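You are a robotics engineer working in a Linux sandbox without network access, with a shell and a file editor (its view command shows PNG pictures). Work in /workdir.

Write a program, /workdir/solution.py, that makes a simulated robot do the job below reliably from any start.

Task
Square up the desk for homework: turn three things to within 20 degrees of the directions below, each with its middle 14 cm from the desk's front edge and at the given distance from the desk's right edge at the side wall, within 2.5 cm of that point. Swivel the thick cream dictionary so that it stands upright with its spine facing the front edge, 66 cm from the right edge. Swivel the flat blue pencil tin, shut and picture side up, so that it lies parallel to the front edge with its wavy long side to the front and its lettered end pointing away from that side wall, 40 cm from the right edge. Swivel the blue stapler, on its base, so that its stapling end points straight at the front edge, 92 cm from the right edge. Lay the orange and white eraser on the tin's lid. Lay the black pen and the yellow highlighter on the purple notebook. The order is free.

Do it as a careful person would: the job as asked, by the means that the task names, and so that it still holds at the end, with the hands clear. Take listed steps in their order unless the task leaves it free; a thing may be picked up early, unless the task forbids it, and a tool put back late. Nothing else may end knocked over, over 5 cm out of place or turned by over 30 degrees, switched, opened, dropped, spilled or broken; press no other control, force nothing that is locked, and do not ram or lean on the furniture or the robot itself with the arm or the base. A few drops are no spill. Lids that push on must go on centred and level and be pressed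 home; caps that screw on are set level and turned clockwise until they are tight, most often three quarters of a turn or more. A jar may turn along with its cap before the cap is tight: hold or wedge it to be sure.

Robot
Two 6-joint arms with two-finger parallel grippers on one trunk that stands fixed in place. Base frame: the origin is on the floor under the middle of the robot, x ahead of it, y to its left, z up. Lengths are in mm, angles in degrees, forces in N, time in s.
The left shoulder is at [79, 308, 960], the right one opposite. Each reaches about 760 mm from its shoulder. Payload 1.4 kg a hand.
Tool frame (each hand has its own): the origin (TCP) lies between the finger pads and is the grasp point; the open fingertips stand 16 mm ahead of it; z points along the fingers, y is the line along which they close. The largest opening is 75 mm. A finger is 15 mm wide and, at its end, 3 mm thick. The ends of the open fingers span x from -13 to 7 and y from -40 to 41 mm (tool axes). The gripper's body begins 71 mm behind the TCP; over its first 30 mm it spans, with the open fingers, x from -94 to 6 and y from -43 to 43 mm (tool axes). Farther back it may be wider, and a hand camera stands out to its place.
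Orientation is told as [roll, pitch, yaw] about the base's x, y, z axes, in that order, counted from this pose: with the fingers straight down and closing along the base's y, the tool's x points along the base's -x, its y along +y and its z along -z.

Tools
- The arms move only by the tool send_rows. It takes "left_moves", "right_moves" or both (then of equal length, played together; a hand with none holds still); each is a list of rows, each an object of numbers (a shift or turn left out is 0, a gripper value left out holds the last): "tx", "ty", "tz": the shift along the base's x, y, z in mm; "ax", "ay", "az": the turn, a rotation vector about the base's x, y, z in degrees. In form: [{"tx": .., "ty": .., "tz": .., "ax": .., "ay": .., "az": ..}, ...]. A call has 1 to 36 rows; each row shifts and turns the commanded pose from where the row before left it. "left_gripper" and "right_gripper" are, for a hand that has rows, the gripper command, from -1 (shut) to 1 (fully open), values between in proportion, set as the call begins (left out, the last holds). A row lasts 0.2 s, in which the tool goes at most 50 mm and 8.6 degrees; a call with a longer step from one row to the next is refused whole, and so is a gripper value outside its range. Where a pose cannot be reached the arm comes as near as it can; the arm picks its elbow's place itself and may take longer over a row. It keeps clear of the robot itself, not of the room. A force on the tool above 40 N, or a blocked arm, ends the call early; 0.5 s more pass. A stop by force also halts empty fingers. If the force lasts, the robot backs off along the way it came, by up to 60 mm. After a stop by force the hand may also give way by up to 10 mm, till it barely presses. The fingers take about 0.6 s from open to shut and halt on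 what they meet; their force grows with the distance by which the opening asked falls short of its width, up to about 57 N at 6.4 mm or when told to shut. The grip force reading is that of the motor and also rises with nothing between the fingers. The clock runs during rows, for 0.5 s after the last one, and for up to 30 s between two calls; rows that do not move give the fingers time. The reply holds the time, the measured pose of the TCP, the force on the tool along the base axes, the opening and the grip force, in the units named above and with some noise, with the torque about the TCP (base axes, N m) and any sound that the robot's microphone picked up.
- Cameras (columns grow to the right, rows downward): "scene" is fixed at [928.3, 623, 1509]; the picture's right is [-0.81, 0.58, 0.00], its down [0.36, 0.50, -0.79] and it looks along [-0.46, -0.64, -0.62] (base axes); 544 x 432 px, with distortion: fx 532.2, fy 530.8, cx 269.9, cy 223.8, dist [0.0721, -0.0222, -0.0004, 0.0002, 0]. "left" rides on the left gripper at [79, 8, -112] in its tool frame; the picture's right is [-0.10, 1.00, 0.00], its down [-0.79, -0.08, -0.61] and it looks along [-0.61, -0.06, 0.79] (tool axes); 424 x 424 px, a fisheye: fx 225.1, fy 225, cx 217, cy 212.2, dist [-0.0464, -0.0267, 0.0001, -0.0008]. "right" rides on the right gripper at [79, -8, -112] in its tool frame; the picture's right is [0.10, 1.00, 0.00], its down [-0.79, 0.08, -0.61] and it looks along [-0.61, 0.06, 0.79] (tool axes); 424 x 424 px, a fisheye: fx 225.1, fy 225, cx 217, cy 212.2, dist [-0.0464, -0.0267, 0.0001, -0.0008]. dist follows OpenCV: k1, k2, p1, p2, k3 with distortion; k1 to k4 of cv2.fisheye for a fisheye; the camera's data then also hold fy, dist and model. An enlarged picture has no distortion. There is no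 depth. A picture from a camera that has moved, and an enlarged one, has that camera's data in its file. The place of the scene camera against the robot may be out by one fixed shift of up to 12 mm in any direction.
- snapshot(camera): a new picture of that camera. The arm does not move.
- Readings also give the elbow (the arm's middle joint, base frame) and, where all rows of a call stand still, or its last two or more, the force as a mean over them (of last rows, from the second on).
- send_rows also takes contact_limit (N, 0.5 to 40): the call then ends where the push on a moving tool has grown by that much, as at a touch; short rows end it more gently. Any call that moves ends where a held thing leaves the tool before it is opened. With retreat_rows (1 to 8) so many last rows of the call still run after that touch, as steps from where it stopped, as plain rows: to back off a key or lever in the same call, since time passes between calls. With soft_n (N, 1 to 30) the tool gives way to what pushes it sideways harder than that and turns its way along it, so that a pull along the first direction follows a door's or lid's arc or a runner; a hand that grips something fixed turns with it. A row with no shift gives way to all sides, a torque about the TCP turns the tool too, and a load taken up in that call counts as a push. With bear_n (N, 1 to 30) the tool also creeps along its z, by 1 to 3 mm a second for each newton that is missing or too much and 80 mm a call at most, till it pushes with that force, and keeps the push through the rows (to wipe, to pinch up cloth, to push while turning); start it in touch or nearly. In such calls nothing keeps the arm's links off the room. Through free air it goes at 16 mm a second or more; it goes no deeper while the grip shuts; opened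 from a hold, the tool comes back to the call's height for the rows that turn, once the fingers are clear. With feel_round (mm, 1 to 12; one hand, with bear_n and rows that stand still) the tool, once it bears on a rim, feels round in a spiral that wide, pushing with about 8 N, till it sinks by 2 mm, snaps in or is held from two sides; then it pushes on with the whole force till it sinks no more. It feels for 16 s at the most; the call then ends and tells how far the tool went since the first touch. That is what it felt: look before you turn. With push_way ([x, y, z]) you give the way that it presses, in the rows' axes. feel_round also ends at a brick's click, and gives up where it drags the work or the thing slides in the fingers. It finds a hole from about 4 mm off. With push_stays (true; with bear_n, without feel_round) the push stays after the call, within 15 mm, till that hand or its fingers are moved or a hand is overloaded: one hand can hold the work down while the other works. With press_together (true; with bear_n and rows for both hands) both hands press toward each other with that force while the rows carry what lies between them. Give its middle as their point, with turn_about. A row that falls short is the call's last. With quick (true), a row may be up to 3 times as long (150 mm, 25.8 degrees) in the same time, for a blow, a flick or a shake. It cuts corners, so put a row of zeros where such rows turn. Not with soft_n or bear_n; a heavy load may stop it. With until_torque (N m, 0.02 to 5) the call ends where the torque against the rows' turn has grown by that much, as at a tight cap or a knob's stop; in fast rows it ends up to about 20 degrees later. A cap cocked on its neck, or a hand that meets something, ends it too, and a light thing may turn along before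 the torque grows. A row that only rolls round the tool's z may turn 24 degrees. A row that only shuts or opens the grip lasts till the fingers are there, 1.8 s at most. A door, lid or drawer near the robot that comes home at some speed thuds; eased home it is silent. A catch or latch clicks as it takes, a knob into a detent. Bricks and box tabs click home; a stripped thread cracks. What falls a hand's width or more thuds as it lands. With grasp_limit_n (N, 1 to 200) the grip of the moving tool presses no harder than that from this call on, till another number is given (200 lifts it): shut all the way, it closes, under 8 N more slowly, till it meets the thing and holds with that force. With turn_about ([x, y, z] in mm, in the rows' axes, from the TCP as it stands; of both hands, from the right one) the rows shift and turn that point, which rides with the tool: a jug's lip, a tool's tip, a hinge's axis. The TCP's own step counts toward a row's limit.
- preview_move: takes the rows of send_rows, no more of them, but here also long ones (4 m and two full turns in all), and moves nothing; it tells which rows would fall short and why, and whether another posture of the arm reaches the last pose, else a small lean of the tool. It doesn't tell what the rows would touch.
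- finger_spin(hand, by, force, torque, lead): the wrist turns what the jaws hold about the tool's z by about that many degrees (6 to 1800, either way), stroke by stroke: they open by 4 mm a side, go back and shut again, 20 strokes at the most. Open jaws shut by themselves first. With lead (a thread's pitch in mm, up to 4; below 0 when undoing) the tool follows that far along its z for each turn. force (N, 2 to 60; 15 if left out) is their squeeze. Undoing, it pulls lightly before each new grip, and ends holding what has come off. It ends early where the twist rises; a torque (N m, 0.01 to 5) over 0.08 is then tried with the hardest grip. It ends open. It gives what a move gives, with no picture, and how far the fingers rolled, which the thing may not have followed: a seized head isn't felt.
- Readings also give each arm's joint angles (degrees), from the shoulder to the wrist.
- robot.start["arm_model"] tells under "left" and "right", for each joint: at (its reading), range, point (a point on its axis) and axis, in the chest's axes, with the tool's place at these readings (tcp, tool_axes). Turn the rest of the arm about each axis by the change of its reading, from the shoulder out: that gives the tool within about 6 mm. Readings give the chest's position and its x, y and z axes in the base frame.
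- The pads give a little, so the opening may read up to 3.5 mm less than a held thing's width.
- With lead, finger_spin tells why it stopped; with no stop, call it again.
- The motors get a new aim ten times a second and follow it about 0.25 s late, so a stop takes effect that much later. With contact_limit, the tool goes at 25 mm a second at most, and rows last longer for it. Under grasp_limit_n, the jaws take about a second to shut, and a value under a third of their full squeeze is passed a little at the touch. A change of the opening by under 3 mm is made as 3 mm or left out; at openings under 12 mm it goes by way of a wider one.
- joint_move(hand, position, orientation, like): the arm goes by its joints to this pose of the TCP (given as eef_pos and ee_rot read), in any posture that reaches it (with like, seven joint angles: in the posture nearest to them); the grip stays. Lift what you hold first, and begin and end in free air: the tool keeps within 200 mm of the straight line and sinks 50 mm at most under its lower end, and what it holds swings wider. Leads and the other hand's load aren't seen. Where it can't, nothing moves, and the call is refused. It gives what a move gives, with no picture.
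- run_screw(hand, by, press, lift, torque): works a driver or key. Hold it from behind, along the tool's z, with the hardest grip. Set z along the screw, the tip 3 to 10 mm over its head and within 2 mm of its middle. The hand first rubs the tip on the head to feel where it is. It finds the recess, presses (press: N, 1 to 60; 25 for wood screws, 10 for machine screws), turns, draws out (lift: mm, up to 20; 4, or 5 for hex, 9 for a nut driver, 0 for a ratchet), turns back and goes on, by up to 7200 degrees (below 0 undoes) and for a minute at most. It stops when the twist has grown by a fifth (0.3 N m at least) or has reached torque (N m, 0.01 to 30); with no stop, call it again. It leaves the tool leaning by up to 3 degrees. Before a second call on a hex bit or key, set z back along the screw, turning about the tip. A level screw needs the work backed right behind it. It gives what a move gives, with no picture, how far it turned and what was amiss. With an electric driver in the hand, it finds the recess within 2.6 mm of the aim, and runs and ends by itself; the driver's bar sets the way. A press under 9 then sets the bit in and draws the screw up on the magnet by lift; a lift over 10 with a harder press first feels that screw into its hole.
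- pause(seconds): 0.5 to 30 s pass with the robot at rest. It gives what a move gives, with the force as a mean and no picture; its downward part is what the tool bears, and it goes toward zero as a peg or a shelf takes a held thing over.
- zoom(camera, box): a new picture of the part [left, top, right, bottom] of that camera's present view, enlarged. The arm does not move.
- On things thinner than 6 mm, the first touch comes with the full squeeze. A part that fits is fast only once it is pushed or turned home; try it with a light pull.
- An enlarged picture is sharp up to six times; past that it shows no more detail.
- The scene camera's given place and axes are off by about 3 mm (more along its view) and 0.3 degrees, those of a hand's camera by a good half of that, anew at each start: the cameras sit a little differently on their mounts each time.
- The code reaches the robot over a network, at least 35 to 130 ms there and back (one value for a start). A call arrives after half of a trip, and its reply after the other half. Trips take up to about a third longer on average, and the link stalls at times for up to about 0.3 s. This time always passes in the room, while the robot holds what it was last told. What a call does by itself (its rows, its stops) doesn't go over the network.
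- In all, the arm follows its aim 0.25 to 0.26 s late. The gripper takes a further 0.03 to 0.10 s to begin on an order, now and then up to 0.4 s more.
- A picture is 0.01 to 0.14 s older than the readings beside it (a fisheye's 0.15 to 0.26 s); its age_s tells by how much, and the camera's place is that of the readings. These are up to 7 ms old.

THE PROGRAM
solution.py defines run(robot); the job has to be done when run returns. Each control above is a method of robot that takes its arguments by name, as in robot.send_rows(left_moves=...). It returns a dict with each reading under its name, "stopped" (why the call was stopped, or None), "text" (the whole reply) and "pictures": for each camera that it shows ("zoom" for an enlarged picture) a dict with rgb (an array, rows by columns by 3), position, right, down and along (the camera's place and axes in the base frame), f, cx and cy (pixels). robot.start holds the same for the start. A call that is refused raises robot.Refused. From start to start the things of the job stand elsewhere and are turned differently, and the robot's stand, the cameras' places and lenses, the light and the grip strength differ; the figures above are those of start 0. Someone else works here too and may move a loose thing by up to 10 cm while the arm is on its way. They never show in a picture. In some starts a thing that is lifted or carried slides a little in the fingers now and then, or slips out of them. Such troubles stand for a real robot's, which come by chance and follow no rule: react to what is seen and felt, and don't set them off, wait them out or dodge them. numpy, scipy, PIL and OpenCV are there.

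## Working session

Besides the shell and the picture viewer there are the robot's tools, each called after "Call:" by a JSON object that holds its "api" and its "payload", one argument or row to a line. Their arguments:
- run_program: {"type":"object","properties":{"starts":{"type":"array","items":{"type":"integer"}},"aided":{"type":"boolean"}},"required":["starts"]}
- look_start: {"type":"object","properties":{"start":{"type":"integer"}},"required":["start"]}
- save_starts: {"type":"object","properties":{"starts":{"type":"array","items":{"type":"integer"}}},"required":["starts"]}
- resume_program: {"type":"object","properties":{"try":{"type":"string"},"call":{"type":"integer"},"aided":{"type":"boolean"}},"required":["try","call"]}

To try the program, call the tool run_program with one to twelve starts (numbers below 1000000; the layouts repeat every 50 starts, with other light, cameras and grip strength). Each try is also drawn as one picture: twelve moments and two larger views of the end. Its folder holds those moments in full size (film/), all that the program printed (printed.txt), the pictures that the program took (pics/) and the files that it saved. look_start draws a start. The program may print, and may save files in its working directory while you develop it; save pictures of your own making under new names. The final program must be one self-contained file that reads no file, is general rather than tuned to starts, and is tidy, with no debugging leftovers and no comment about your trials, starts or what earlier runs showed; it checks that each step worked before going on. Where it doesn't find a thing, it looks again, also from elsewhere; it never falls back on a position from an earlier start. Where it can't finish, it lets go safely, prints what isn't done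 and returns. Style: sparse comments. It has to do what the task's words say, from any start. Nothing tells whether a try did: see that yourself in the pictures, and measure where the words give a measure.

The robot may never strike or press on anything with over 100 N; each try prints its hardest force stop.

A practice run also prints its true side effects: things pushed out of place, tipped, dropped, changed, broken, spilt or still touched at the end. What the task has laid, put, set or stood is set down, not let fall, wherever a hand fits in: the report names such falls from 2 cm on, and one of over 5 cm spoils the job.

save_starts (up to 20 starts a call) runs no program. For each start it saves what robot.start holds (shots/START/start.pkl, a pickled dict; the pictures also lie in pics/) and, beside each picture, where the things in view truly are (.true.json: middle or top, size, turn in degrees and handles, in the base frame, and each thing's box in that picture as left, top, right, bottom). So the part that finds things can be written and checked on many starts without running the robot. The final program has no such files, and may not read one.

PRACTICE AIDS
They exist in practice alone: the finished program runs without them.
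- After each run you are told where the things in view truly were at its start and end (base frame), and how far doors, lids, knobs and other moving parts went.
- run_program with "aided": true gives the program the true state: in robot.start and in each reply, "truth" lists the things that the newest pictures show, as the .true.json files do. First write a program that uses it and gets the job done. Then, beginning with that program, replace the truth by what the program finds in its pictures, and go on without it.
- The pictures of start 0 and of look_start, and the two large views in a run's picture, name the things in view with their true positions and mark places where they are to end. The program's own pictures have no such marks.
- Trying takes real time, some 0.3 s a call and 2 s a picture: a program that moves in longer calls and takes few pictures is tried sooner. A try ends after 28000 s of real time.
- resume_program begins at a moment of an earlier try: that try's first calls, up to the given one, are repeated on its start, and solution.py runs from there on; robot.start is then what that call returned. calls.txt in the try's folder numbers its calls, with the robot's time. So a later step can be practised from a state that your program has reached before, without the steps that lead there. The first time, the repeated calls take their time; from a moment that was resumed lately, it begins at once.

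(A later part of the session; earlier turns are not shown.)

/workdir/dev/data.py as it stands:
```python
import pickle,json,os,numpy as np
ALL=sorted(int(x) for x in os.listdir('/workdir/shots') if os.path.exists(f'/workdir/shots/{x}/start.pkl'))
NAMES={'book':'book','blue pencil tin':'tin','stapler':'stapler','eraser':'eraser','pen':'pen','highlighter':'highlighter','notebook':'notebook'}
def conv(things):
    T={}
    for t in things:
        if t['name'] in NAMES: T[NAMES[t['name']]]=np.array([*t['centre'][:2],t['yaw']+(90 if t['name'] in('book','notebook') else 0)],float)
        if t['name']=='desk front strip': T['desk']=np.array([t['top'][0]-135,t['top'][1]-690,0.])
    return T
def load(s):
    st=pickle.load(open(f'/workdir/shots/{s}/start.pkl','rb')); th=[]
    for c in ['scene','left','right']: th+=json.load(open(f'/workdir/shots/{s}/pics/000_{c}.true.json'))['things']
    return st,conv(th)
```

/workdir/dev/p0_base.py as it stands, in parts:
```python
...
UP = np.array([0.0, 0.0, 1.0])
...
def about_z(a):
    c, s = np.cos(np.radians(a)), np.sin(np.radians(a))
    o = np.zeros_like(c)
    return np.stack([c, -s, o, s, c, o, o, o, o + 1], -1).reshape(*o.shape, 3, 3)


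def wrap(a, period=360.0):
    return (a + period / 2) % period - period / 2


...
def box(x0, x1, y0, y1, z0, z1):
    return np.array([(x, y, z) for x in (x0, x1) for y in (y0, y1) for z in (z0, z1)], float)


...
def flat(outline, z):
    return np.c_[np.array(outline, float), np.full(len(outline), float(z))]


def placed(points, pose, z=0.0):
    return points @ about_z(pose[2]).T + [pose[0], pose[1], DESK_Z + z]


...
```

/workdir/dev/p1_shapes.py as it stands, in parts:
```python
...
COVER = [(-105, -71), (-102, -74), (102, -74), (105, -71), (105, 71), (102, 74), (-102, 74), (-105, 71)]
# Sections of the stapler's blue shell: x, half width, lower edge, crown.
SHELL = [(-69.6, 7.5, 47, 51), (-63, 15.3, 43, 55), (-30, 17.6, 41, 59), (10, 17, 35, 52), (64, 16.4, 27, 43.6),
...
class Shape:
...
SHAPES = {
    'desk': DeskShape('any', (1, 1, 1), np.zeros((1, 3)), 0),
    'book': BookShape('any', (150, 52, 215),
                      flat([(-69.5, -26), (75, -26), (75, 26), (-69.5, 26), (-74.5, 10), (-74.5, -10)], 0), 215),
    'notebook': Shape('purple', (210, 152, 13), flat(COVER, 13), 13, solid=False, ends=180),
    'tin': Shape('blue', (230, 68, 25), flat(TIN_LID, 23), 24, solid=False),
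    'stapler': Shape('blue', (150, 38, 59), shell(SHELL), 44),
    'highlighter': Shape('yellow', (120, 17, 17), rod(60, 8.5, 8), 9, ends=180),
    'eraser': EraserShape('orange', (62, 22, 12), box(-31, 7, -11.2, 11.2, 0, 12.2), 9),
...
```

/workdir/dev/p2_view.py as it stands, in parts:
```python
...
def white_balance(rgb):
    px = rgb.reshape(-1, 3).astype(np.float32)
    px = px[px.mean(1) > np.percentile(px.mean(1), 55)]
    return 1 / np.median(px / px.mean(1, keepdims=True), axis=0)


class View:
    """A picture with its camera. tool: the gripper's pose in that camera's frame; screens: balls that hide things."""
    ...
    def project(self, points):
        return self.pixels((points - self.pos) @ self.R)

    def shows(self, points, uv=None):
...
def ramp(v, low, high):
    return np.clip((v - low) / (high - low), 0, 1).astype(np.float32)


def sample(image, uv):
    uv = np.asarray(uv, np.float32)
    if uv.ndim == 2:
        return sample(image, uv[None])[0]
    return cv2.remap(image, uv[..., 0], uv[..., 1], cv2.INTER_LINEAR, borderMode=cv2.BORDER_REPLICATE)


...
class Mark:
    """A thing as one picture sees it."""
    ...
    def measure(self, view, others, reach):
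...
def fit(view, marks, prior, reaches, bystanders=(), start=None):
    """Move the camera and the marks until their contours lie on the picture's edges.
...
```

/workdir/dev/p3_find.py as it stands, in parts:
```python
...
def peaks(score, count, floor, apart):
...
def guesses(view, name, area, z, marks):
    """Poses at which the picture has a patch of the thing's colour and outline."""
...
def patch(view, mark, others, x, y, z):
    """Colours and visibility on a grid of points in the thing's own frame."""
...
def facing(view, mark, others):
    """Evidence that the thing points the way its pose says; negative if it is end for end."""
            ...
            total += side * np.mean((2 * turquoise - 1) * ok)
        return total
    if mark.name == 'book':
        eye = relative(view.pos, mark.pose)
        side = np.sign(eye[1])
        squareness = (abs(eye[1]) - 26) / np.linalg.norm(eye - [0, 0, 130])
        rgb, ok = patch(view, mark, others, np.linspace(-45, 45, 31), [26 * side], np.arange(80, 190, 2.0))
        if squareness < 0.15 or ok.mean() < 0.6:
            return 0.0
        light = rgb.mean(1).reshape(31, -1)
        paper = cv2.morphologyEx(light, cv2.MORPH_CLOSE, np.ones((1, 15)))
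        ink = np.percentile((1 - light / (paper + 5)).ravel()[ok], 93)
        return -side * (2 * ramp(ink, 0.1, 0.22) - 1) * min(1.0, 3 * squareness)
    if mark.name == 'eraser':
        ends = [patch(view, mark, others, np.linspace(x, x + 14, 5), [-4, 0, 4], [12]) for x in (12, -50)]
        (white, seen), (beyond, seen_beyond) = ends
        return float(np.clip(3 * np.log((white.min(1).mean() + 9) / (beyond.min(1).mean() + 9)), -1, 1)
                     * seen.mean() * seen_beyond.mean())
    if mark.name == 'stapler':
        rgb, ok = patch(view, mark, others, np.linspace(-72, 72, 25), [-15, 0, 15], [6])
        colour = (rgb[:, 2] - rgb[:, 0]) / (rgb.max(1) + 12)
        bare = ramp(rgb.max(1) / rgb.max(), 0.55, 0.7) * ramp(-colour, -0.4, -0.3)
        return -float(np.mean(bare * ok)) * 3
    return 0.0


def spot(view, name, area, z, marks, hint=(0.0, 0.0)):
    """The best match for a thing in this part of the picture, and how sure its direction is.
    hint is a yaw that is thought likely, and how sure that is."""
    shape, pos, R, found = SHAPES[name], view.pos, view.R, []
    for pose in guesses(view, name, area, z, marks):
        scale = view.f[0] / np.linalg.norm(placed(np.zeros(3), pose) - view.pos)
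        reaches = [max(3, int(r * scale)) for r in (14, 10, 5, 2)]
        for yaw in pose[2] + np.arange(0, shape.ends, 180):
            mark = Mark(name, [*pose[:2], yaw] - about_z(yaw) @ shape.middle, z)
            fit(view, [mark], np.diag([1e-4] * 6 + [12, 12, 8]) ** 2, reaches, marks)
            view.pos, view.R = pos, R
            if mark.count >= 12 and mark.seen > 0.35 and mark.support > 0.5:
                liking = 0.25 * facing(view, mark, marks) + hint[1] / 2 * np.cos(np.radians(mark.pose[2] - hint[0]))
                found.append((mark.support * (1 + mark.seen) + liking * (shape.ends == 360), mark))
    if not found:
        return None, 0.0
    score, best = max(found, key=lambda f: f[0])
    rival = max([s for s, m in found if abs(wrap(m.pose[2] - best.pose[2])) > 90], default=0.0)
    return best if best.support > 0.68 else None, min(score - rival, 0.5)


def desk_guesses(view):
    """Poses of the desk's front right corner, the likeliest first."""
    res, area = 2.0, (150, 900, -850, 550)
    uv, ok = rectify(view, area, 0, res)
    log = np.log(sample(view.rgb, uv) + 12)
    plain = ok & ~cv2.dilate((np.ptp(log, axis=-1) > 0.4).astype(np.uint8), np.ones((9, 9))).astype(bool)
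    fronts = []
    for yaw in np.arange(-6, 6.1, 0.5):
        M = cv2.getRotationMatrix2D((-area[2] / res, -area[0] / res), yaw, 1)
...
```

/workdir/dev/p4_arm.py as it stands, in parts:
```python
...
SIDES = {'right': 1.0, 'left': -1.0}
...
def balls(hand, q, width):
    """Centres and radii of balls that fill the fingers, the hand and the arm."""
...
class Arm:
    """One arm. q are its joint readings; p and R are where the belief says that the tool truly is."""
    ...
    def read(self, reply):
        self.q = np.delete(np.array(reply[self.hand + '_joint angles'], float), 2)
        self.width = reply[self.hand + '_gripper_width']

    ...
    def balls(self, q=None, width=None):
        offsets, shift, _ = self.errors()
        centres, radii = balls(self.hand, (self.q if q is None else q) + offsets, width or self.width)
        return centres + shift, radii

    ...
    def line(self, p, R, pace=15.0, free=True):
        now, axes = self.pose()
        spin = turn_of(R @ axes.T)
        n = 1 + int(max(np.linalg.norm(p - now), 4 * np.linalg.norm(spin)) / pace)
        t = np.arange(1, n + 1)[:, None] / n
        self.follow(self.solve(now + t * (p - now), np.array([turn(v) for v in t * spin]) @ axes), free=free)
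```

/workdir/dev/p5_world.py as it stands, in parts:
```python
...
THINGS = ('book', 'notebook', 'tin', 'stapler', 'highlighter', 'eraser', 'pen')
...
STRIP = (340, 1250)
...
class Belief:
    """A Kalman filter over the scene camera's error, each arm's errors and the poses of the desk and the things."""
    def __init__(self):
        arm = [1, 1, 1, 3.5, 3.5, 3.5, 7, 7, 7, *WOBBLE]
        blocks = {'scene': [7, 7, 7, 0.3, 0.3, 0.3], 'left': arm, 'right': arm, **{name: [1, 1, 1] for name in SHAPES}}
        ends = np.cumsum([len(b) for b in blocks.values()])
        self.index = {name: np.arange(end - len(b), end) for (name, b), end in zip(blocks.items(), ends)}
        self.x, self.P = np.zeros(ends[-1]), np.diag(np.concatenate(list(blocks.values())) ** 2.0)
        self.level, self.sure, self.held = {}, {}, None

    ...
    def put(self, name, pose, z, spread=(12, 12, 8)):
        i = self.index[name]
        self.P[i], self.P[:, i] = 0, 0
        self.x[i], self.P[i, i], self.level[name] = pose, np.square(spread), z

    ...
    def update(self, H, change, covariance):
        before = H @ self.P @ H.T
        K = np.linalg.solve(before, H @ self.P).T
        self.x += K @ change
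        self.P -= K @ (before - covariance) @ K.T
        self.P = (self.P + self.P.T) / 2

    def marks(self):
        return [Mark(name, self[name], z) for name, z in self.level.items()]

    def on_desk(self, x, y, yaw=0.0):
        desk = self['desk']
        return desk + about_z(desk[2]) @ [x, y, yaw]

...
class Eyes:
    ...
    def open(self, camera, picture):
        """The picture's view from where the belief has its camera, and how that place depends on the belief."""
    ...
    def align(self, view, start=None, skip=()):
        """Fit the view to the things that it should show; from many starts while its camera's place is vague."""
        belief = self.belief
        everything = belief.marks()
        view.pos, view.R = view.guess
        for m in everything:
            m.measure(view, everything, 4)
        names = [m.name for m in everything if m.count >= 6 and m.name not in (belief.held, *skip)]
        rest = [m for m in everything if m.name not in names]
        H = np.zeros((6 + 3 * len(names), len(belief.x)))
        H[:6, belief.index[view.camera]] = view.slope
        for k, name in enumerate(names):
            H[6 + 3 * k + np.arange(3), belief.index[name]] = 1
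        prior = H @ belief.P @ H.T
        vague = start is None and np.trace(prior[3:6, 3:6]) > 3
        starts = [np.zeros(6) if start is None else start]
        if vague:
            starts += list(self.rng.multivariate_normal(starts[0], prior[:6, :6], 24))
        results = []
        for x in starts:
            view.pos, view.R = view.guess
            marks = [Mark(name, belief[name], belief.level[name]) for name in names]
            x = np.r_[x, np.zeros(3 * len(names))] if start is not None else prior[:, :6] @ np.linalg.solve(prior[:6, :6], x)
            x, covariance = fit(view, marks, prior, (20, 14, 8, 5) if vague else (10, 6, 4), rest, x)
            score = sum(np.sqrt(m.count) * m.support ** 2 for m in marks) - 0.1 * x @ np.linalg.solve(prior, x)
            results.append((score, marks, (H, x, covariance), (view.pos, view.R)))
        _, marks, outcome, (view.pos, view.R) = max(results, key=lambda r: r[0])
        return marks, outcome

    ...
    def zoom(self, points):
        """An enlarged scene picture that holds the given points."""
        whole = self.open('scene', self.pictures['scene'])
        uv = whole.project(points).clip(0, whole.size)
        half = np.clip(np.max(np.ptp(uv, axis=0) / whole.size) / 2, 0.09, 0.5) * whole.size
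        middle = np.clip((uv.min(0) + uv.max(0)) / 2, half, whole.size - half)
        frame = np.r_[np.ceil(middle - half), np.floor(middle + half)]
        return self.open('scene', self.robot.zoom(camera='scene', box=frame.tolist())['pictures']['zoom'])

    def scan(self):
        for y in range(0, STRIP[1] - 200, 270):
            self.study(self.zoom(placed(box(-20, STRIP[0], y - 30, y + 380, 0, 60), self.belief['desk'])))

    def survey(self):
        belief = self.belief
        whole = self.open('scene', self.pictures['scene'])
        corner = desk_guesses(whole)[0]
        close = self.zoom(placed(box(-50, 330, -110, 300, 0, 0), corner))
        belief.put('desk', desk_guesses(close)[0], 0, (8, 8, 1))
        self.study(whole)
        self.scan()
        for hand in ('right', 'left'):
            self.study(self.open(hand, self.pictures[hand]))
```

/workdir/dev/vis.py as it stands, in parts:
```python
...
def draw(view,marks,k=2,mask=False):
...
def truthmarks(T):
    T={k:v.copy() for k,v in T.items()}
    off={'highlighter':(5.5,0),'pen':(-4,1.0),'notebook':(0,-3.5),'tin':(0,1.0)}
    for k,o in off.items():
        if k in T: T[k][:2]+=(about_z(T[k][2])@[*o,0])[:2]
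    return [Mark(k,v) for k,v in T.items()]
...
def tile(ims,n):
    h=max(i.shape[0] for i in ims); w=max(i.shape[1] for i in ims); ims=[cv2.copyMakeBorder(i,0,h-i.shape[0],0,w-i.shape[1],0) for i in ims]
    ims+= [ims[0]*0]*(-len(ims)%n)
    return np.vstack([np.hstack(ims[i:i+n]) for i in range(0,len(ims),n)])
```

```bash
cd /workdir/dev && cat > t9.py <<'E'
from vis import *
import glob,sys,time
class Replay:
    def __init__(s,log): s.log=log; s.start=log[0][2]; s.k=0
    def __getattr__(s,name):
        def call(**kw):
            s.k+=1; assert s.log[s.k][0]==name; return s.log[s.k][2]
        return call
ims=[]
for d in sorted(glob.glob('../runs/007_*')):
    s=int(d.split('start')[1]); 
    if len(sys.argv)>1 and str(s) not in sys.argv[1:]: continue
    _,T=load(s); TM={m.name:m.pose for m in truthmarks(T)}
    robot=Replay(pickle.load(open(d+'/log.pkl','rb')))
    belief=Belief(); arms={h:Arm(robot,h,belief) for h in SIDES}; eyes=Eyes(robot,belief,arms)
    st=eyes.study
    def study(view,fresh=()):
        r=st(view,fresh); 
        if len(sys.argv)>1: print(view.camera,r); ims.append(draw(view,belief.marks(),1))
        elif view.camera!='scene': print('  ',view.camera,r,end='')
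        return r
    eyes.study=study; eyes.survey()
    e={n:belief[n]-TM[n] for n in belief.level}; m=np.median(list(e.values()),0)*[1,1,0]
    for n in e: e[n]-=m; e[n][2]=wrap(e[n][2],SHAPES[n].ends)
    print('\n',s,'shift',m[:2],'missing',[n for n in THINGS if n not in e],{n[:4]:v.round().astype(int).tolist() for n,v in e.items() if np.abs(v).max()>2.5},{n[:4]:round(float(v),2) for n,v in belief.sure.items() if v<.25})
if ims: cv2.imwrite('../v/m.png',tile(ims,3))
E
python t9.py
```

```text
   right ['notebook', 'tin', 'stapler', 'highlighter', 'pen', 'eraser']   left ['book', 'notebook', 'tin', 'highlighter', 'eraser']
 10 shift [ 5.9 -0.9] missing [] {'desk': [46, 35, -6], 'tin': [-1, -3, 0], 'stap': [-2, -4, 1]} {'book': 0.02, 'stap': 0.09}
   right ['book', 'notebook', 'tin', 'stapler', 'highlighter', 'pen', 'eraser']   left ['book', 'notebook', 'tin', 'stapler', 'eraser']
 101 shift [-2.4 -8.2] missing [] {'desk': [20, 48, -6], 'pen': [0, -8, -1], 'eras': [-11, 21, 179]} {}
   right ['book', 'notebook', 'tin', 'pen']   left ['book', 'notebook', 'tin', 'stapler', 'highlighter']
 107 shift [ 4.2 -6.1] missing ['eraser'] {'desk': [76, 5, 0], 'note': [0, 4, 0], 'tin': [-3, 0, 0], 'stap': [-3, -1, 0], 'pen': [0, -3, 1], 'high': [2, -4, 0]} {'book': 0.0}
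   right ['notebook', 'tin', 'stapler', 'highlighter', 'pen']   left ['book', 'notebook', 'tin', 'highlighter', 'eraser']
 116 shift [0.7 5.4] missing [] {'desk': [65, 5, -1], 'note': [0, 4, 0], 'pen': [1, -12, 1]} {}
   right ['desk', 'book', 'notebook', 'tin', 'highlighter', 'pen']   left ['desk', 'book', 'notebook', 'tin', 'stapler', 'highlighter', 'eraser']
 13 shift [-7.1 -3.4] missing [] {'desk': [-1, 4, 0], 'book': [3, -2, 0], 'stap': [5, -2, 0], 'eras': [-6, 2, -1]} {'stap': 0.18}
   right ['desk', 'book', 'notebook', 'tin', 'highlighter', 'eraser', 'pen']   left ['desk', 'book', 'notebook', 'tin', 'stapler', 'eraser']
 17 shift [-1.5 -5. ] missing [] {'stap': [-1, 3, 0], 'eras': [-15, -17, 180], 'pen': [-1, 3, 0]} {}
   right ['notebook', 'tin', 'stapler', 'highlighter', 'pen', 'eraser']   left ['book', 'notebook', 'tin', 'eraser']
 19 shift [-7.4 -4.3] missing [] {'desk': [46, 5, -1], 'book': [3, 0, -1], 'note': [-3, 2, 0], 'stap': [6, 0, -1], 'eras': [1, 0, -5]} {'stap': 0.2}
   right ['desk', 'notebook', 'tin', 'stapler', 'highlighter', 'eraser', 'pen']   left ['desk', 'notebook', 'tin', 'stapler', 'highlighter', 'eraser', 'pen']
 3 shift [-3. 16.] missing [] {'note': [0, 5, 0], 'stap': [-3, -2, 0], 'eras': [-23, -2, -178]} {}
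   right ['book', 'notebook', 'tin', 'stapler', 'highlighter', 'pen']   left ['book', 'notebook', 'tin', 'highlighter']
 56 shift [1.7 2. ] missing [] {'desk': [57, 4, -1], 'eras': [-28, 2, 179]} {'stap': 0.09}
   right ['book', 'notebook', 'tin', 'stapler', 'highlighter', 'pen']   left ['book', 'notebook', 'tin', 'highlighter']
 6 shift [ 1.7 -4. ] missing [] {'desk': [37, 18, -5], 'stap': [-2, 3, 0], 'eras': [-27, 2, 178]} {}
```

```bash
cd /workdir/dev && cat > t10.py <<'E'
from vis import *
ims=[]
for s in (10,101,107,116,6,3):
    L=pickle.load(open(f'../runs/007_start{s}/log.pkl','rb')); g=white_balance(L[0][2]['pictures']['scene']['rgb'])
    v=View(L[1][2]['pictures']['zoom'],g); ims.append(draw(v,[],.9))
ims2=[]
for s in (101,17,3,56,6,13,19,10):
    L=pickle.load(open(f'../runs/007_start{s}/log.pkl','rb')); g=white_balance(L[0][2]['pictures']['scene']['rgb']); _,T=load(s)
    v=View(L[3][2]['pictures']['zoom'],g); uv=v.project(placed(np.zeros(3),T['eraser'])).astype(int); im=cv2.copyMakeBorder(draw(v,[],1),60,60,60,60,0); ims2.append(cv2.resize(im[uv[1]:uv[1]+120,uv[0]:uv[0]+120],(183,183)))
a=tile(ims,3); b=np.hstack(ims2)
cv2.imwrite('../v/m.png',tile([a,b],1)[:a.shape[0]+183])
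E
python t10.py
```

```text
(no output)
```

View /workdir/v/m.png

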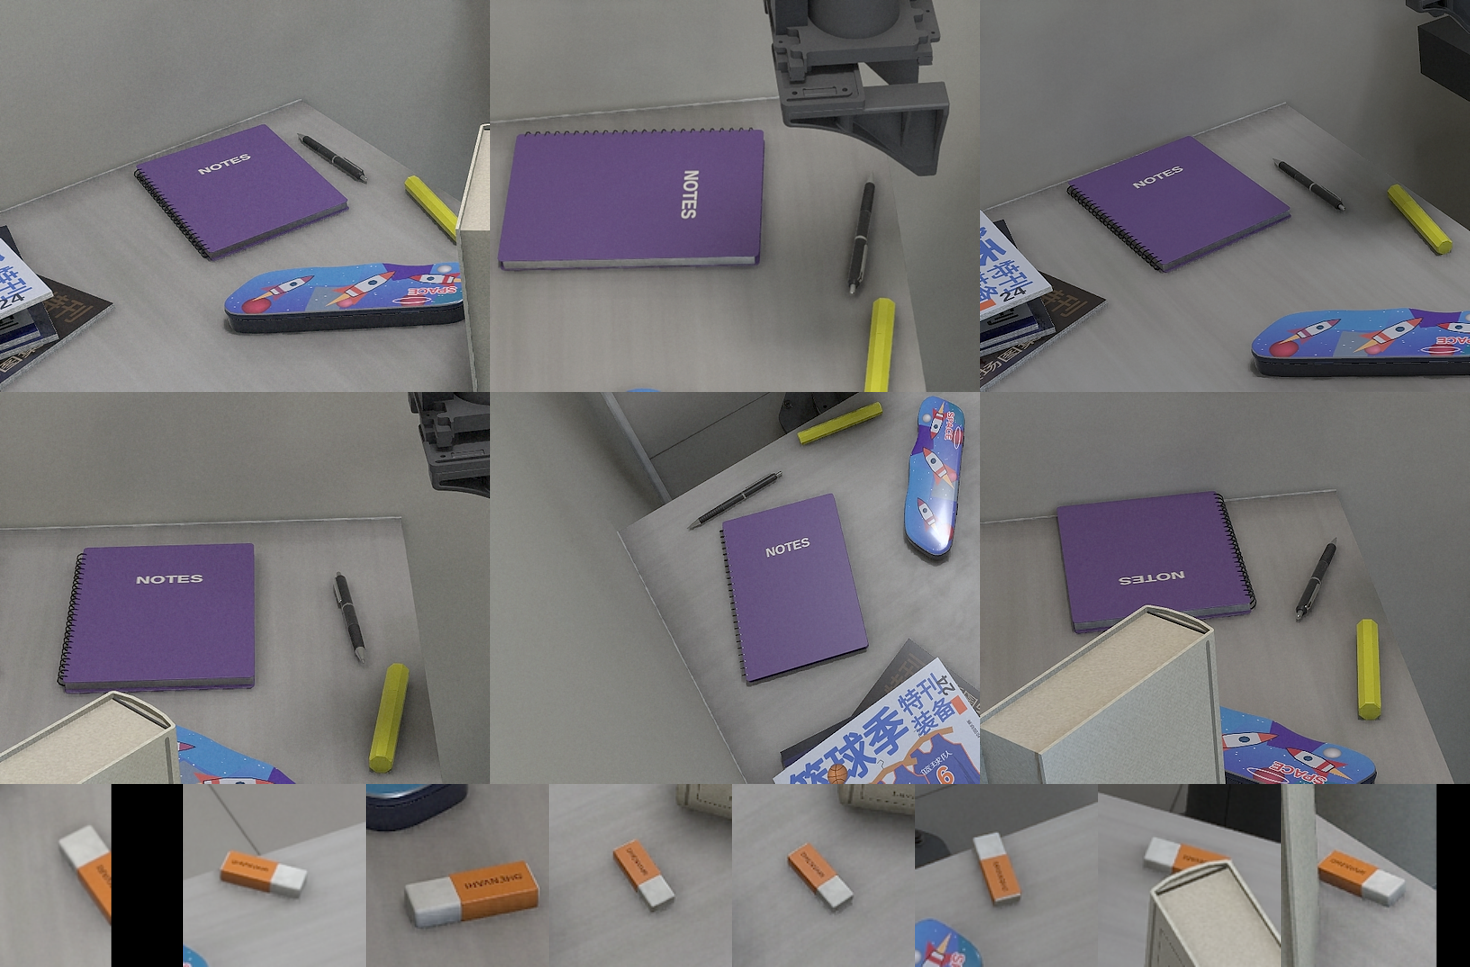

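```bash
cd /workdir/dev && python - <<'E'
s=open('p3_find.py').read()
a=s.index("def desk_guesses")
s=s[:a]+'''def plain_grid(view, pose, xs, ys):
    """Log colours on a grid in the frame of pose, and where it shows nothing colourful."""
    points = placed(np.stack(np.meshgrid(xs, ys, [0.0], indexing='ij'), -1)[:, :, 0], pose)
    uv = view.project(points)
    log = np.log(sample(view.rgb, uv) + 12)
    plain = view.shows(points, uv) & (np.ptp(log, axis=-1) < 0.4)
    return log, cv2.erode(plain.astype(np.uint8), np.ones((11, 11))) > 0


def front_edge(view):
    """A pose on the desk's front edge: of the long lines across the picture, the one next to the desk's top."""
    xs, yaws, cover = np.arange(180, 560, 2.0), np.arange(-6, 6.1, 0.5), []
    for yaw in yaws:
        log, plain = plain_grid(view, (0, 0, yaw), xs, np.arange(-550, 550, 2.0))
        smooth = cv2.blur(log, (15, 2))
        step = ramp(np.linalg.norm(smooth[3:] - smooth[:-3], axis=-1), 0.04, 0.12) * plain[1:-2]
        cover.append(step.sum(1) / np.maximum(plain[1:-2].sum(1), 250))
    k, i = max(peaks(np.array(cover), 3, 0.7 * np.max(cover), 12), key=lambda line: line[1])
    return about_z(yaws[k]) @ [xs[i + 1], 0, yaws[k]]


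def wall_line(view, front):
    """The desk's corner, from the thin seam where its top meets the side wall, and how distinct that seam is."""
    ys, best = np.arange(-850, -300, 1.0), (-1.0, front)
    for pose in front + np.outer([-0.5, 0, 0.5], UP):
        log, plain = plain_grid(view, pose, np.arange(5, 340, 2.0), ys)
        light = cv2.blur(log.mean(-1), (2, 9))
        ridge = np.maximum(cv2.morphologyEx(light, cv2.MORPH_TOPHAT, np.ones((1, 11))),
                           cv2.morphologyEx(light, cv2.MORPH_BLACKHAT, np.ones((1, 11))))
        seam = (ramp(cv2.dilate(ridge, np.ones((1, 3))), 0.02, 0.09) * plain).sum(0) / np.maximum(plain.sum(0), 100)
        best = max(best, (seam.max(), front + about_z(pose[2]) @ [0, ys[seam.argmax()], 0]), key=lambda b: b[0])
    return best[1], best[0]
'''
s=s.replace('''            if mark.count >= 12 and mark.seen > 0.35 and mark.support > 0.5:
''','''            if mark.count >= 8 and mark.seen > 0.3:
''').replace('''    rival = max([s for s, m in found if abs(wrap(m.pose[2] - best.pose[2])) > 90], default=0.0)
    return best if best.support > 0.68 else None, min(score - rival, 0.5)''','''    rival = max([s for s, m in found if abs(wrap(m.pose[2] - best.pose[2])) > 90], default=score)
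    return best if best.support > 0.68 and best.count >= 14 and best.seen > 0.4 else None, min(score - rival, 0.5)''')
open('p3_find.py','w').write(s)
s=open('p5_world.py').read()
s=s.replace('''        corner = desk_guesses(whole)[0]
        close = self.zoom(placed(box(-50, 330, -110, 300, 0, 0), corner))
        belief.put('desk', desk_guesses(close)[0], 0, (8, 8, 1))
''','''        front = front_edge(whole)
        close = self.zoom(placed(box(-20, 340, -150, 150, 0, 0), wall_line(whole, front)[0]))
        belief.put('desk', wall_line(close, front)[0], 0, (8, 8, 1))
''').replace('''            self.study(self.zoom(placed(box(-20, STRIP[0], y - 30, y + 380, 0, 60), self.belief['desk'])))''','''            view = self.zoom(placed(box(-20, STRIP[0], y - 30, y + 380, 0, 60), self.belief['desk']))
            self.study(view, self.belief.doubtful())''').replace('''            self.study(self.open(hand, self.pictures[hand]))''','''            self.study(self.open(hand, self.pictures[hand]), belief.doubtful())''').replace('''    def on_desk(self''','''    def doubtful(self):
        return [name for name in self.level if self.sure.get(name, 1) < 0.3 and SHAPES[name].ends == 360]

    def on_desk(self''')
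open('p5_world.py','w').write(s)
E
cat > t11.py <<'E'
from vis import *
import glob
cams=pickle.load(open('scenecams.pkl','rb')); out=[]
for s in ALL:
    st,T=load(s); pic=st['pictures']['scene']; g=white_balance(pic['rgb']); v=View(pic,g)
    v.screens=np.concatenate([np.column_stack(balls(h,kin0.Q(st,h),75))+[0,0,0,12] for h in SIDES])
    p0,R0=v.pos,v.R; v.pos,v.R=cams[s]
    f=front_edge(v); c,q=wall_line(v,f); e=c-T['desk']; out.append([*e,q])
    if np.abs(e).max()>6 or q<.5: print(s,e,round(q,2))
    for d in glob.glob(f'../runs/007_start{s}'):
        z=View(pickle.load(open(d+'/log.pkl','rb'))[1][2]['pictures']['zoom'],g); z.screens=v.screens; z.pos=v.pos; z.R=v.R@R0.T@z.R
        c,q=wall_line(z,f); print('   zoom',s,c-T['desk'],round(q,2))
print(np.median(out,0))
ims=[]
for d in sorted(glob.glob('../runs/007_*')):
    s=int(d.split('start')[1]); L=pickle.load(open(d+'/log.pkl','rb')); g=white_balance(L[0][2]['pictures']['scene']['rgb']); _,T=load(s)
    v=View(L[5][2]['pictures']['zoom'],g); uv=v.project(placed(np.array([0,0,30.]),T['stapler'])).astype(int).clip(0,430+110*np.array([1,0])); im=cv2.copyMakeBorder(draw(v,[],1),130,130,130,130,0); ims.append(im[uv[1]:uv[1]+260,uv[0]:uv[0]+260])
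cv2.imwrite('../v/m.png',tile(ims,5))
E
python t11.py
```

```text
2 [-2.7  7.   0. ] 0.63
3 [ -3. 210.   0.] 0.27
   zoom 3 [-4.8 -4.   0. ] 0.77
4 [0. 7. 0.] 0.36
5 [2. 6. 0.] 0.35
   zoom 6 [-4.8  3.   0. ] 1.0
   zoom 10 [-2.4 -2.   0. ] 1.0
11 [  5.3 225.    0. ] 0.27
12 [ -2.  251.6   0.5] 0.54
   zoom 13 [-2.  2.  0.] 1.0
14 [-5.2 -1.   0. ] 0.36
16 [-4.7  8.   0. ] 0.64
17 [6.8 0.  0. ] 0.85
   zoom 17 [-2.8  4.   0. ] 1.0
19 [-4.7  6.   0. ] 0.52
   zoom 19 [0. 2. 0.] 1.0
50 [ -3. 211.   0.] 0.58
51 [ -1.6 184.    0. ] 0.34
54 [ 0. -3.  0.] 0.3
55 [  3.3 226.    0. ] 0.31
   zoom 56 [-2.8  3.   0. ] 1.0
57 [-2.3  7.   0. ] 0.53
58 [-2.8  1.3 -0.5] 0.44
60 [-3.7 80.   0. ] 0.18
61 [  3.3 227.    0. ] 0.39
62 [  2.6 248.    0. ] 0.53
64 [0. 0. 0.] 0.32
66 [-4.8 -1.   0. ] 0.35
100 [ -1. 208.   0.] 0.47
101 [  5.7 181.    0. ] 0.42
   zoom 101 [2. 0. 0.] 1.0
103 [  1.1 210.3  -0.5] 0.4
104 [ 0. -2.  0.] 0.3
105 [ 0. -1.  0.] 0.42
106 [2. 7. 0.] 0.33
   zoom 107 [-6.7  0.3 -0.5] 1.0
109 [ 4.8 -4.   0. ] 0.49
110 [0. 6. 0.] 0.43
112 [  2.6 248.    0. ] 0.53
113 [ 42.  190.8  -1. ] 0.32
114 [0. 7. 0.] 0.2
115 [-3.2  8.   0. ] 0.34
   zoom 116 [-0.  -4.8  0.5] 1.0
119 [-4.8 -1.   0. ] 0.5
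[0.  2.  0.  0.5]
```

View /workdir/v/m.png

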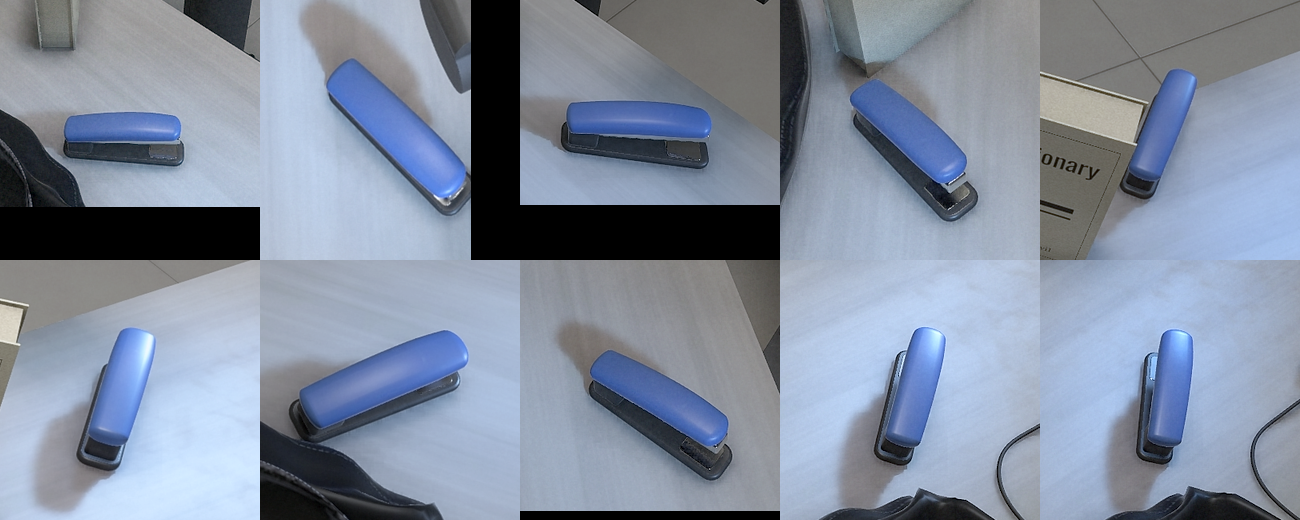

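```bash
cd /workdir/dev && python - <<'E'
s=open('p3_find.py').read()
a=s.index("def front_edge"); b=s.index("def wall_line")
s=s[:a]+'''def front_edge(views):
    """A pose on the desk's front edge: of the long lines that the views share, the one next to the desk's top."""
    xs, yaws = np.arange(180, 560, 2.0), np.arange(-6, 6.1, 0.5)
    cover = np.zeros((len(yaws), len(xs) - 3))
    for k, yaw in enumerate(yaws):
        for view in views:
            log, plain = plain_grid(view, (0, 0, yaw), xs, np.arange(-550, 550, 3.0))
            smooth = cv2.blur(log, (11, 2))
            step = ramp(np.linalg.norm(smooth[3:] - smooth[:-3], axis=-1), 0.04, 0.16) * plain[1:-2]
            cover[k] += step.sum(1) / np.maximum(plain[1:-2].sum(1), 170)
    cover = cv2.blur(cover, (3, 1))
    k, i = max(peaks(cover, 3, 0.85 * cover.max(), 12), key=lambda line: line[1])
    return about_z(yaws[k]) @ [xs[i + 1], 0, yaws[k]]


'''+s[b:]
s=s.replace("ys, best = np.arange(-850, -300, 1.0), (-1.0, front)","ys, best = np.arange(-900, -200, 1.0), (-1.0, front)")
s=s.replace("    return best[1], best[0]\n","    return best\n").replace('''"""The desk's corner, from the thin seam where its top meets the side wall, and how distinct that seam is."""''','''"""How distinct the thin seam between the desk's top and the side wall is, and the corner that it gives."""''')
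a=s.index("        rgb, ok = patch(view, mark, others, np.linspace(-72, 72, 25)"); b=s.index("    return 0.0\n\n\ndef spot")
s=s[:a]+'''        sole = Mark('sole', mark.pose, mark.z)
        sole.measure(view, [other for other in others if other.name != 'stapler'], 5)
        return 4 * sole.support
'''+s[b:]
open('p3_find.py','w').write(s)
s=open('p1_shapes.py').read()
s=s.replace('''    'highlighter': Shape(''','''    'sole': Shape('dark', (150, 38, 8), np.r_[flat(SOLE, 0), flat(SOLE, 7)], 7),
    'highlighter': Shape(''').replace('''# Sections of the stapler's''','''SOLE = [(x * a, y * b) for x, y in ((75, 10), (72, 16), (66, 19)) for a in (-1, 1) for b in (-1, 1)]
# Sections of the stapler's''')
open('p1_shapes.py','w').write(s)
s=open('p5_world.py').read()
a=s.index("    def survey(self):")
s=s[:a]+'''    def survey(self):
        belief = self.belief
        whole = self.open('scene', self.pictures['scene'])
        front, seams = front_edge([whole]), []
        for y in (-550, -750, -350):
            picture = self.zoom(placed(box(0, 340, y - 130, y + 130, 0, 0), front))
            seams.append((*wall_line(self.open('scene', picture), front), picture))
            if seams[-1][0] > 0.7:
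                break
        _, corner, picture = max(seams, key=lambda seam: seam[0])
        belief.put('desk', corner, 0, (30, 8, 2))
        self.study(whole)
        self.scan()
        views = [self.open(hand, self.pictures[hand]) for hand in self.arms]
        views = [view for view in views if len(self.study(view, belief.doubtful())) > 1]
        whole, close = self.open('scene', self.pictures['scene']), self.open('scene', picture)
        belief.put('desk', wall_line(close, front_edge([whole, *views]))[1], 0, (6, 6, 0.5))
        for view in (whole, close):
            self.study(view)
'''
s=s.replace("        return self.open('scene', self.robot.zoom(camera='scene', box=frame.tolist())['pictures']['zoom'])","        return self.robot.zoom(camera='scene', box=frame.tolist())['pictures']['zoom']")
s=s.replace('''            view = self.zoom(placed(box(-20, STRIP[0], y - 30, y + 380, 0, 60), self.belief['desk']))
            self.study(view, self.belief.doubtful())''','''            picture = self.zoom(placed(box(-20, STRIP[0], y - 30, y + 380, 0, 60), self.belief['desk']))
            self.study(self.open('scene', picture), self.belief.doubtful())''')
s=s.replace('''        names = [m.name for m in everything if m.count >= 6 and m.name not in (belief.held, *skip)]
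''','''        skip = {belief.held, *skip, 'desk' if view.tool else None}
        names = [m.name for m in everything if m.count >= 6 and m.name not in skip]
''').replace("**{name: [1, 1, 1] for name in SHAPES}}","'desk': [1, 1, 1]}\n        blocks.update((name, [1, 1, 1]) for name in THINGS)")
open('p5_world.py','w').write(s)
E
sed -i 's/f=front_edge(v); c,q=wall_line(v,f); e=c-T\[.desk.\]; out.append(\[\*e,q\])/f=front_edge([v]); e=f-T["desk"]; e[1]=0; q=1; out.append(e)/; s/c,q=wall_line(z,f)/q,c=wall_line(z,f)/' t11.py; python t11.py | grep -v zoom; python t9.py
```

```text
[0. 0. 0.]
   right ['notebook', 'tin', 'stapler', 'highlighter', 'pen', 'eraser']   left ['book', 'notebook', 'tin', 'highlighter', 'eraser']
 10 shift [ 5.6 -2.6] missing [] {'book': [-4, 1, 4], 'tin': [-1, -4, 0], 'stap': [-2, -4, 0]} {'note': 0.0, 'high': 0.0, 'pen': 0.0}
   right ['book', 'notebook', 'tin', 'highlighter', 'pen']   left ['book', 'notebook', 'tin', 'stapler']
 101 shift [-2.8 -8.7] missing ['eraser'] {'desk': [1, 6, 0], 'note': [0, 5, 0], 'pen': [0, -4, 1]} {'note': 0.01, 'high': 0.0, 'pen': 0.0}
   right ['book', 'notebook', 'tin', 'highlighter', 'pen', 'eraser']   left ['book', 'notebook', 'tin', 'stapler', 'highlighter', 'eraser']
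 107 shift [ 3.8 -8.8] missing [] {'desk': [1, 3, 0], 'book': [-5, -3, -1], 'note': [1, 4, 0], 'stap': [-3, -1, 0], 'pen': [0, -4, 1]} {'book': 0.17, 'note': 0.0, 'high': 0.0, 'pen': 0.0, 'eras': 0.03}
   right ['notebook', 'tin', 'stapler', 'highlighter', 'pen']   left ['book', 'notebook', 'tin', 'highlighter', 'eraser']
 116 shift [-0.2  6.1] missing [] {'note': [0, 4, 0], 'eras': [-3, 1, -1], 'pen': [1, -12, 0]} {'note': 0.0, 'high': 0.0, 'pen': 0.1}
   right ['book', 'notebook', 'tin', 'highlighter', 'pen']   left ['book', 'notebook', 'tin', 'stapler', 'highlighter', 'eraser']
 13 shift [-5.7 -4.4] missing [] {'desk': [-1, 4, -1], 'book': [4, -1, -1], 'stap': [6, -2, 0]} {'note': 0.0, 'high': 0.0, 'pen': 0.0, 'eras': 0.19}
   right ['book', 'notebook', 'tin', 'highlighter', 'pen', 'eraser']   left ['book', 'notebook', 'tin', 'stapler', 'eraser']
 17 shift [ 0.3 -5.5] missing [] {'desk': [0, 3, 0], 'stap': [4, -4, -1], 'pen': [-3, 4, 0]} {'note': 0.0, 'high': 0.0, 'pen': 0.0}
   right ['notebook', 'tin', 'stapler', 'highlighter', 'pen']   left ['book', 'notebook', 'tin']
 19 shift [-5.6 -5.7] missing ['eraser'] {'desk': [-1, 4, 0], 'stap': [3, 0, -1]} {'note': 0.0, 'high': 0.0, 'pen': 0.0}
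   right ['notebook', 'tin', 'stapler', 'highlighter', 'pen', 'eraser']   left ['notebook', 'tin', 'stapler', 'highlighter', 'pen', 'eraser']
 3 shift [-0.6 15.9] missing [] {'desk': [2, 3, 0], 'note': [0, 4, 0], 'stap': [-4, -3, 0], 'pen': [2, 5, 1]} {'note': 0.0, 'high': 0.0, 'pen': 0.0}
   right ['book', 'notebook', 'tin', 'stapler', 'highlighter', 'pen']   left ['book', 'notebook', 'tin', 'highlighter']
 56 shift [2.1 1.2] missing [] {'desk': [1, 3, 0], 'stap': [-3, 2, -1]} {'note': 0.0, 'high': 0.0, 'pen': 0.0}
   right ['book', 'notebook', 'tin', 'stapler', 'highlighter', 'pen']   left ['book', 'notebook', 'tin', 'highlighter']
 6 shift [ 1.7 -4.1] missing ['eraser'] {'desk': [2, 3, 0]} {'note': 0.0, 'high': 0.0, 'pen': 0.0}
```

```bash
cd /workdir/dev && cat > t12.py <<'E'
from vis import *
ims=[]
for s in (6,101,13,19):
    L=pickle.load(open(f'../runs/007_start{s}/log.pkl','rb')); g=white_balance(L[0][2]['pictures']['scene']['rgb']); _,T=load(s); d=T['desk']
    for k in (3,4):
        v=View(L[k][2]['pictures']['zoom'],g)
        for pose in guesses(v,'eraser',(d[0]-30,d[0]+370,d[1],d[1]+1250),0,[]):
            if np.abs(pose[:2]-T['eraser'][:2]).max()>40: continue
            scale = v.f[0] / np.linalg.norm(placed(np.zeros(3), pose) - v.pos)
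            for yaw in pose[2]+np.array([0,180]):
                m=Mark('eraser',[*pose[:2],yaw]-about_z(yaw)@SHAPES['eraser'].middle); fit(v,[m],np.diag([1e-4]*6+[12,12,8])**2,[max(3,int(r*scale)) for r in (14,10,5,2)])
                print(s,k,pose,T['eraser'],m.pose,m.count,round(m.seen,2),round(m.support,2),round(facing(v,m,[]),2))
                uv=v.project(placed(np.zeros(3),pose)).astype(int)*3; im=cv2.copyMakeBorder(draw(v,[m],3),120,120,120,120,0); ims.append(im[uv[1]:uv[1]+240,uv[0]:uv[0]+240])
cv2.imwrite('../v/m.png',tile(ims,6))
E
python t12.py
```

```text
6 3 [498.   0.  12.] [509.   8.   1.] [509.5   6.5  12.3] 20 1.0 0.58 0.45
6 3 [498.   0.  12.] [509.   8.   1.] [486.5   0.8 183. ] 24 1.0 0.58 -0.82
6 4 [498.   0.  12.] [509.   8.   1.] [510.7   2.    2.7] 22 1.0 0.68 0.78
6 4 [498.   0.  12.] [509.   8.   1.] [486.7   0.8 182.9] 27 1.0 0.59 -0.78
101 3 [336. -18. 108.] [343. -32. -66.] [326.6  -8.  112.9] 12 0.43 0.91 -0.0
101 3 [336. -18. 108.] [343. -32. -66.] [335.9 -30.1 293.1] 12 0.34 0.94 0.0
101 4 [336. -20. 108.] [343. -32. -66.] [329.5  -6.6 111.7] 22 1.0 0.76 -1.0
101 4 [336. -20. 108.] [343. -32. -66.] [338.9 -28.8 293. ] 28 1.0 0.58 1.0
13 3 [402.  42. 168.] [400.  51. 172.] [392.1  45.1 170.3] 25 1.0 0.72 1.0
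13 3 [402.  42. 168.] [400.  51. 172.] [415.6  40.8 350.2] 19 1.0 0.93 -1.0
13 4 [402.  42. 168.] [400.  51. 172.] [392.   45.1 169.4] 27 1.0 0.71 1.0
13 4 [402.  42. 168.] [400.  51. 172.] [415.6  40.8 350.4] 21 1.0 0.92 -1.0
19 3 [404.  12. 108.] [415.  10. -90.] [408.4  27.2  92.4] 22 1.0 0.63 -0.77
19 3 [404.  12. 108.] [415.  10. -90.] [409.5   3.3 272.7] 27 1.0 0.51 0.78
19 4 [404.  12. 108.] [415.  10. -90.] [408.3  27.1  93.1] 22 1.0 0.59 -0.75
19 4 [404.  12. 108.] [415.  10. -90.] [409.7   3.3 273.1] 26 1.0 0.51 0.76
```

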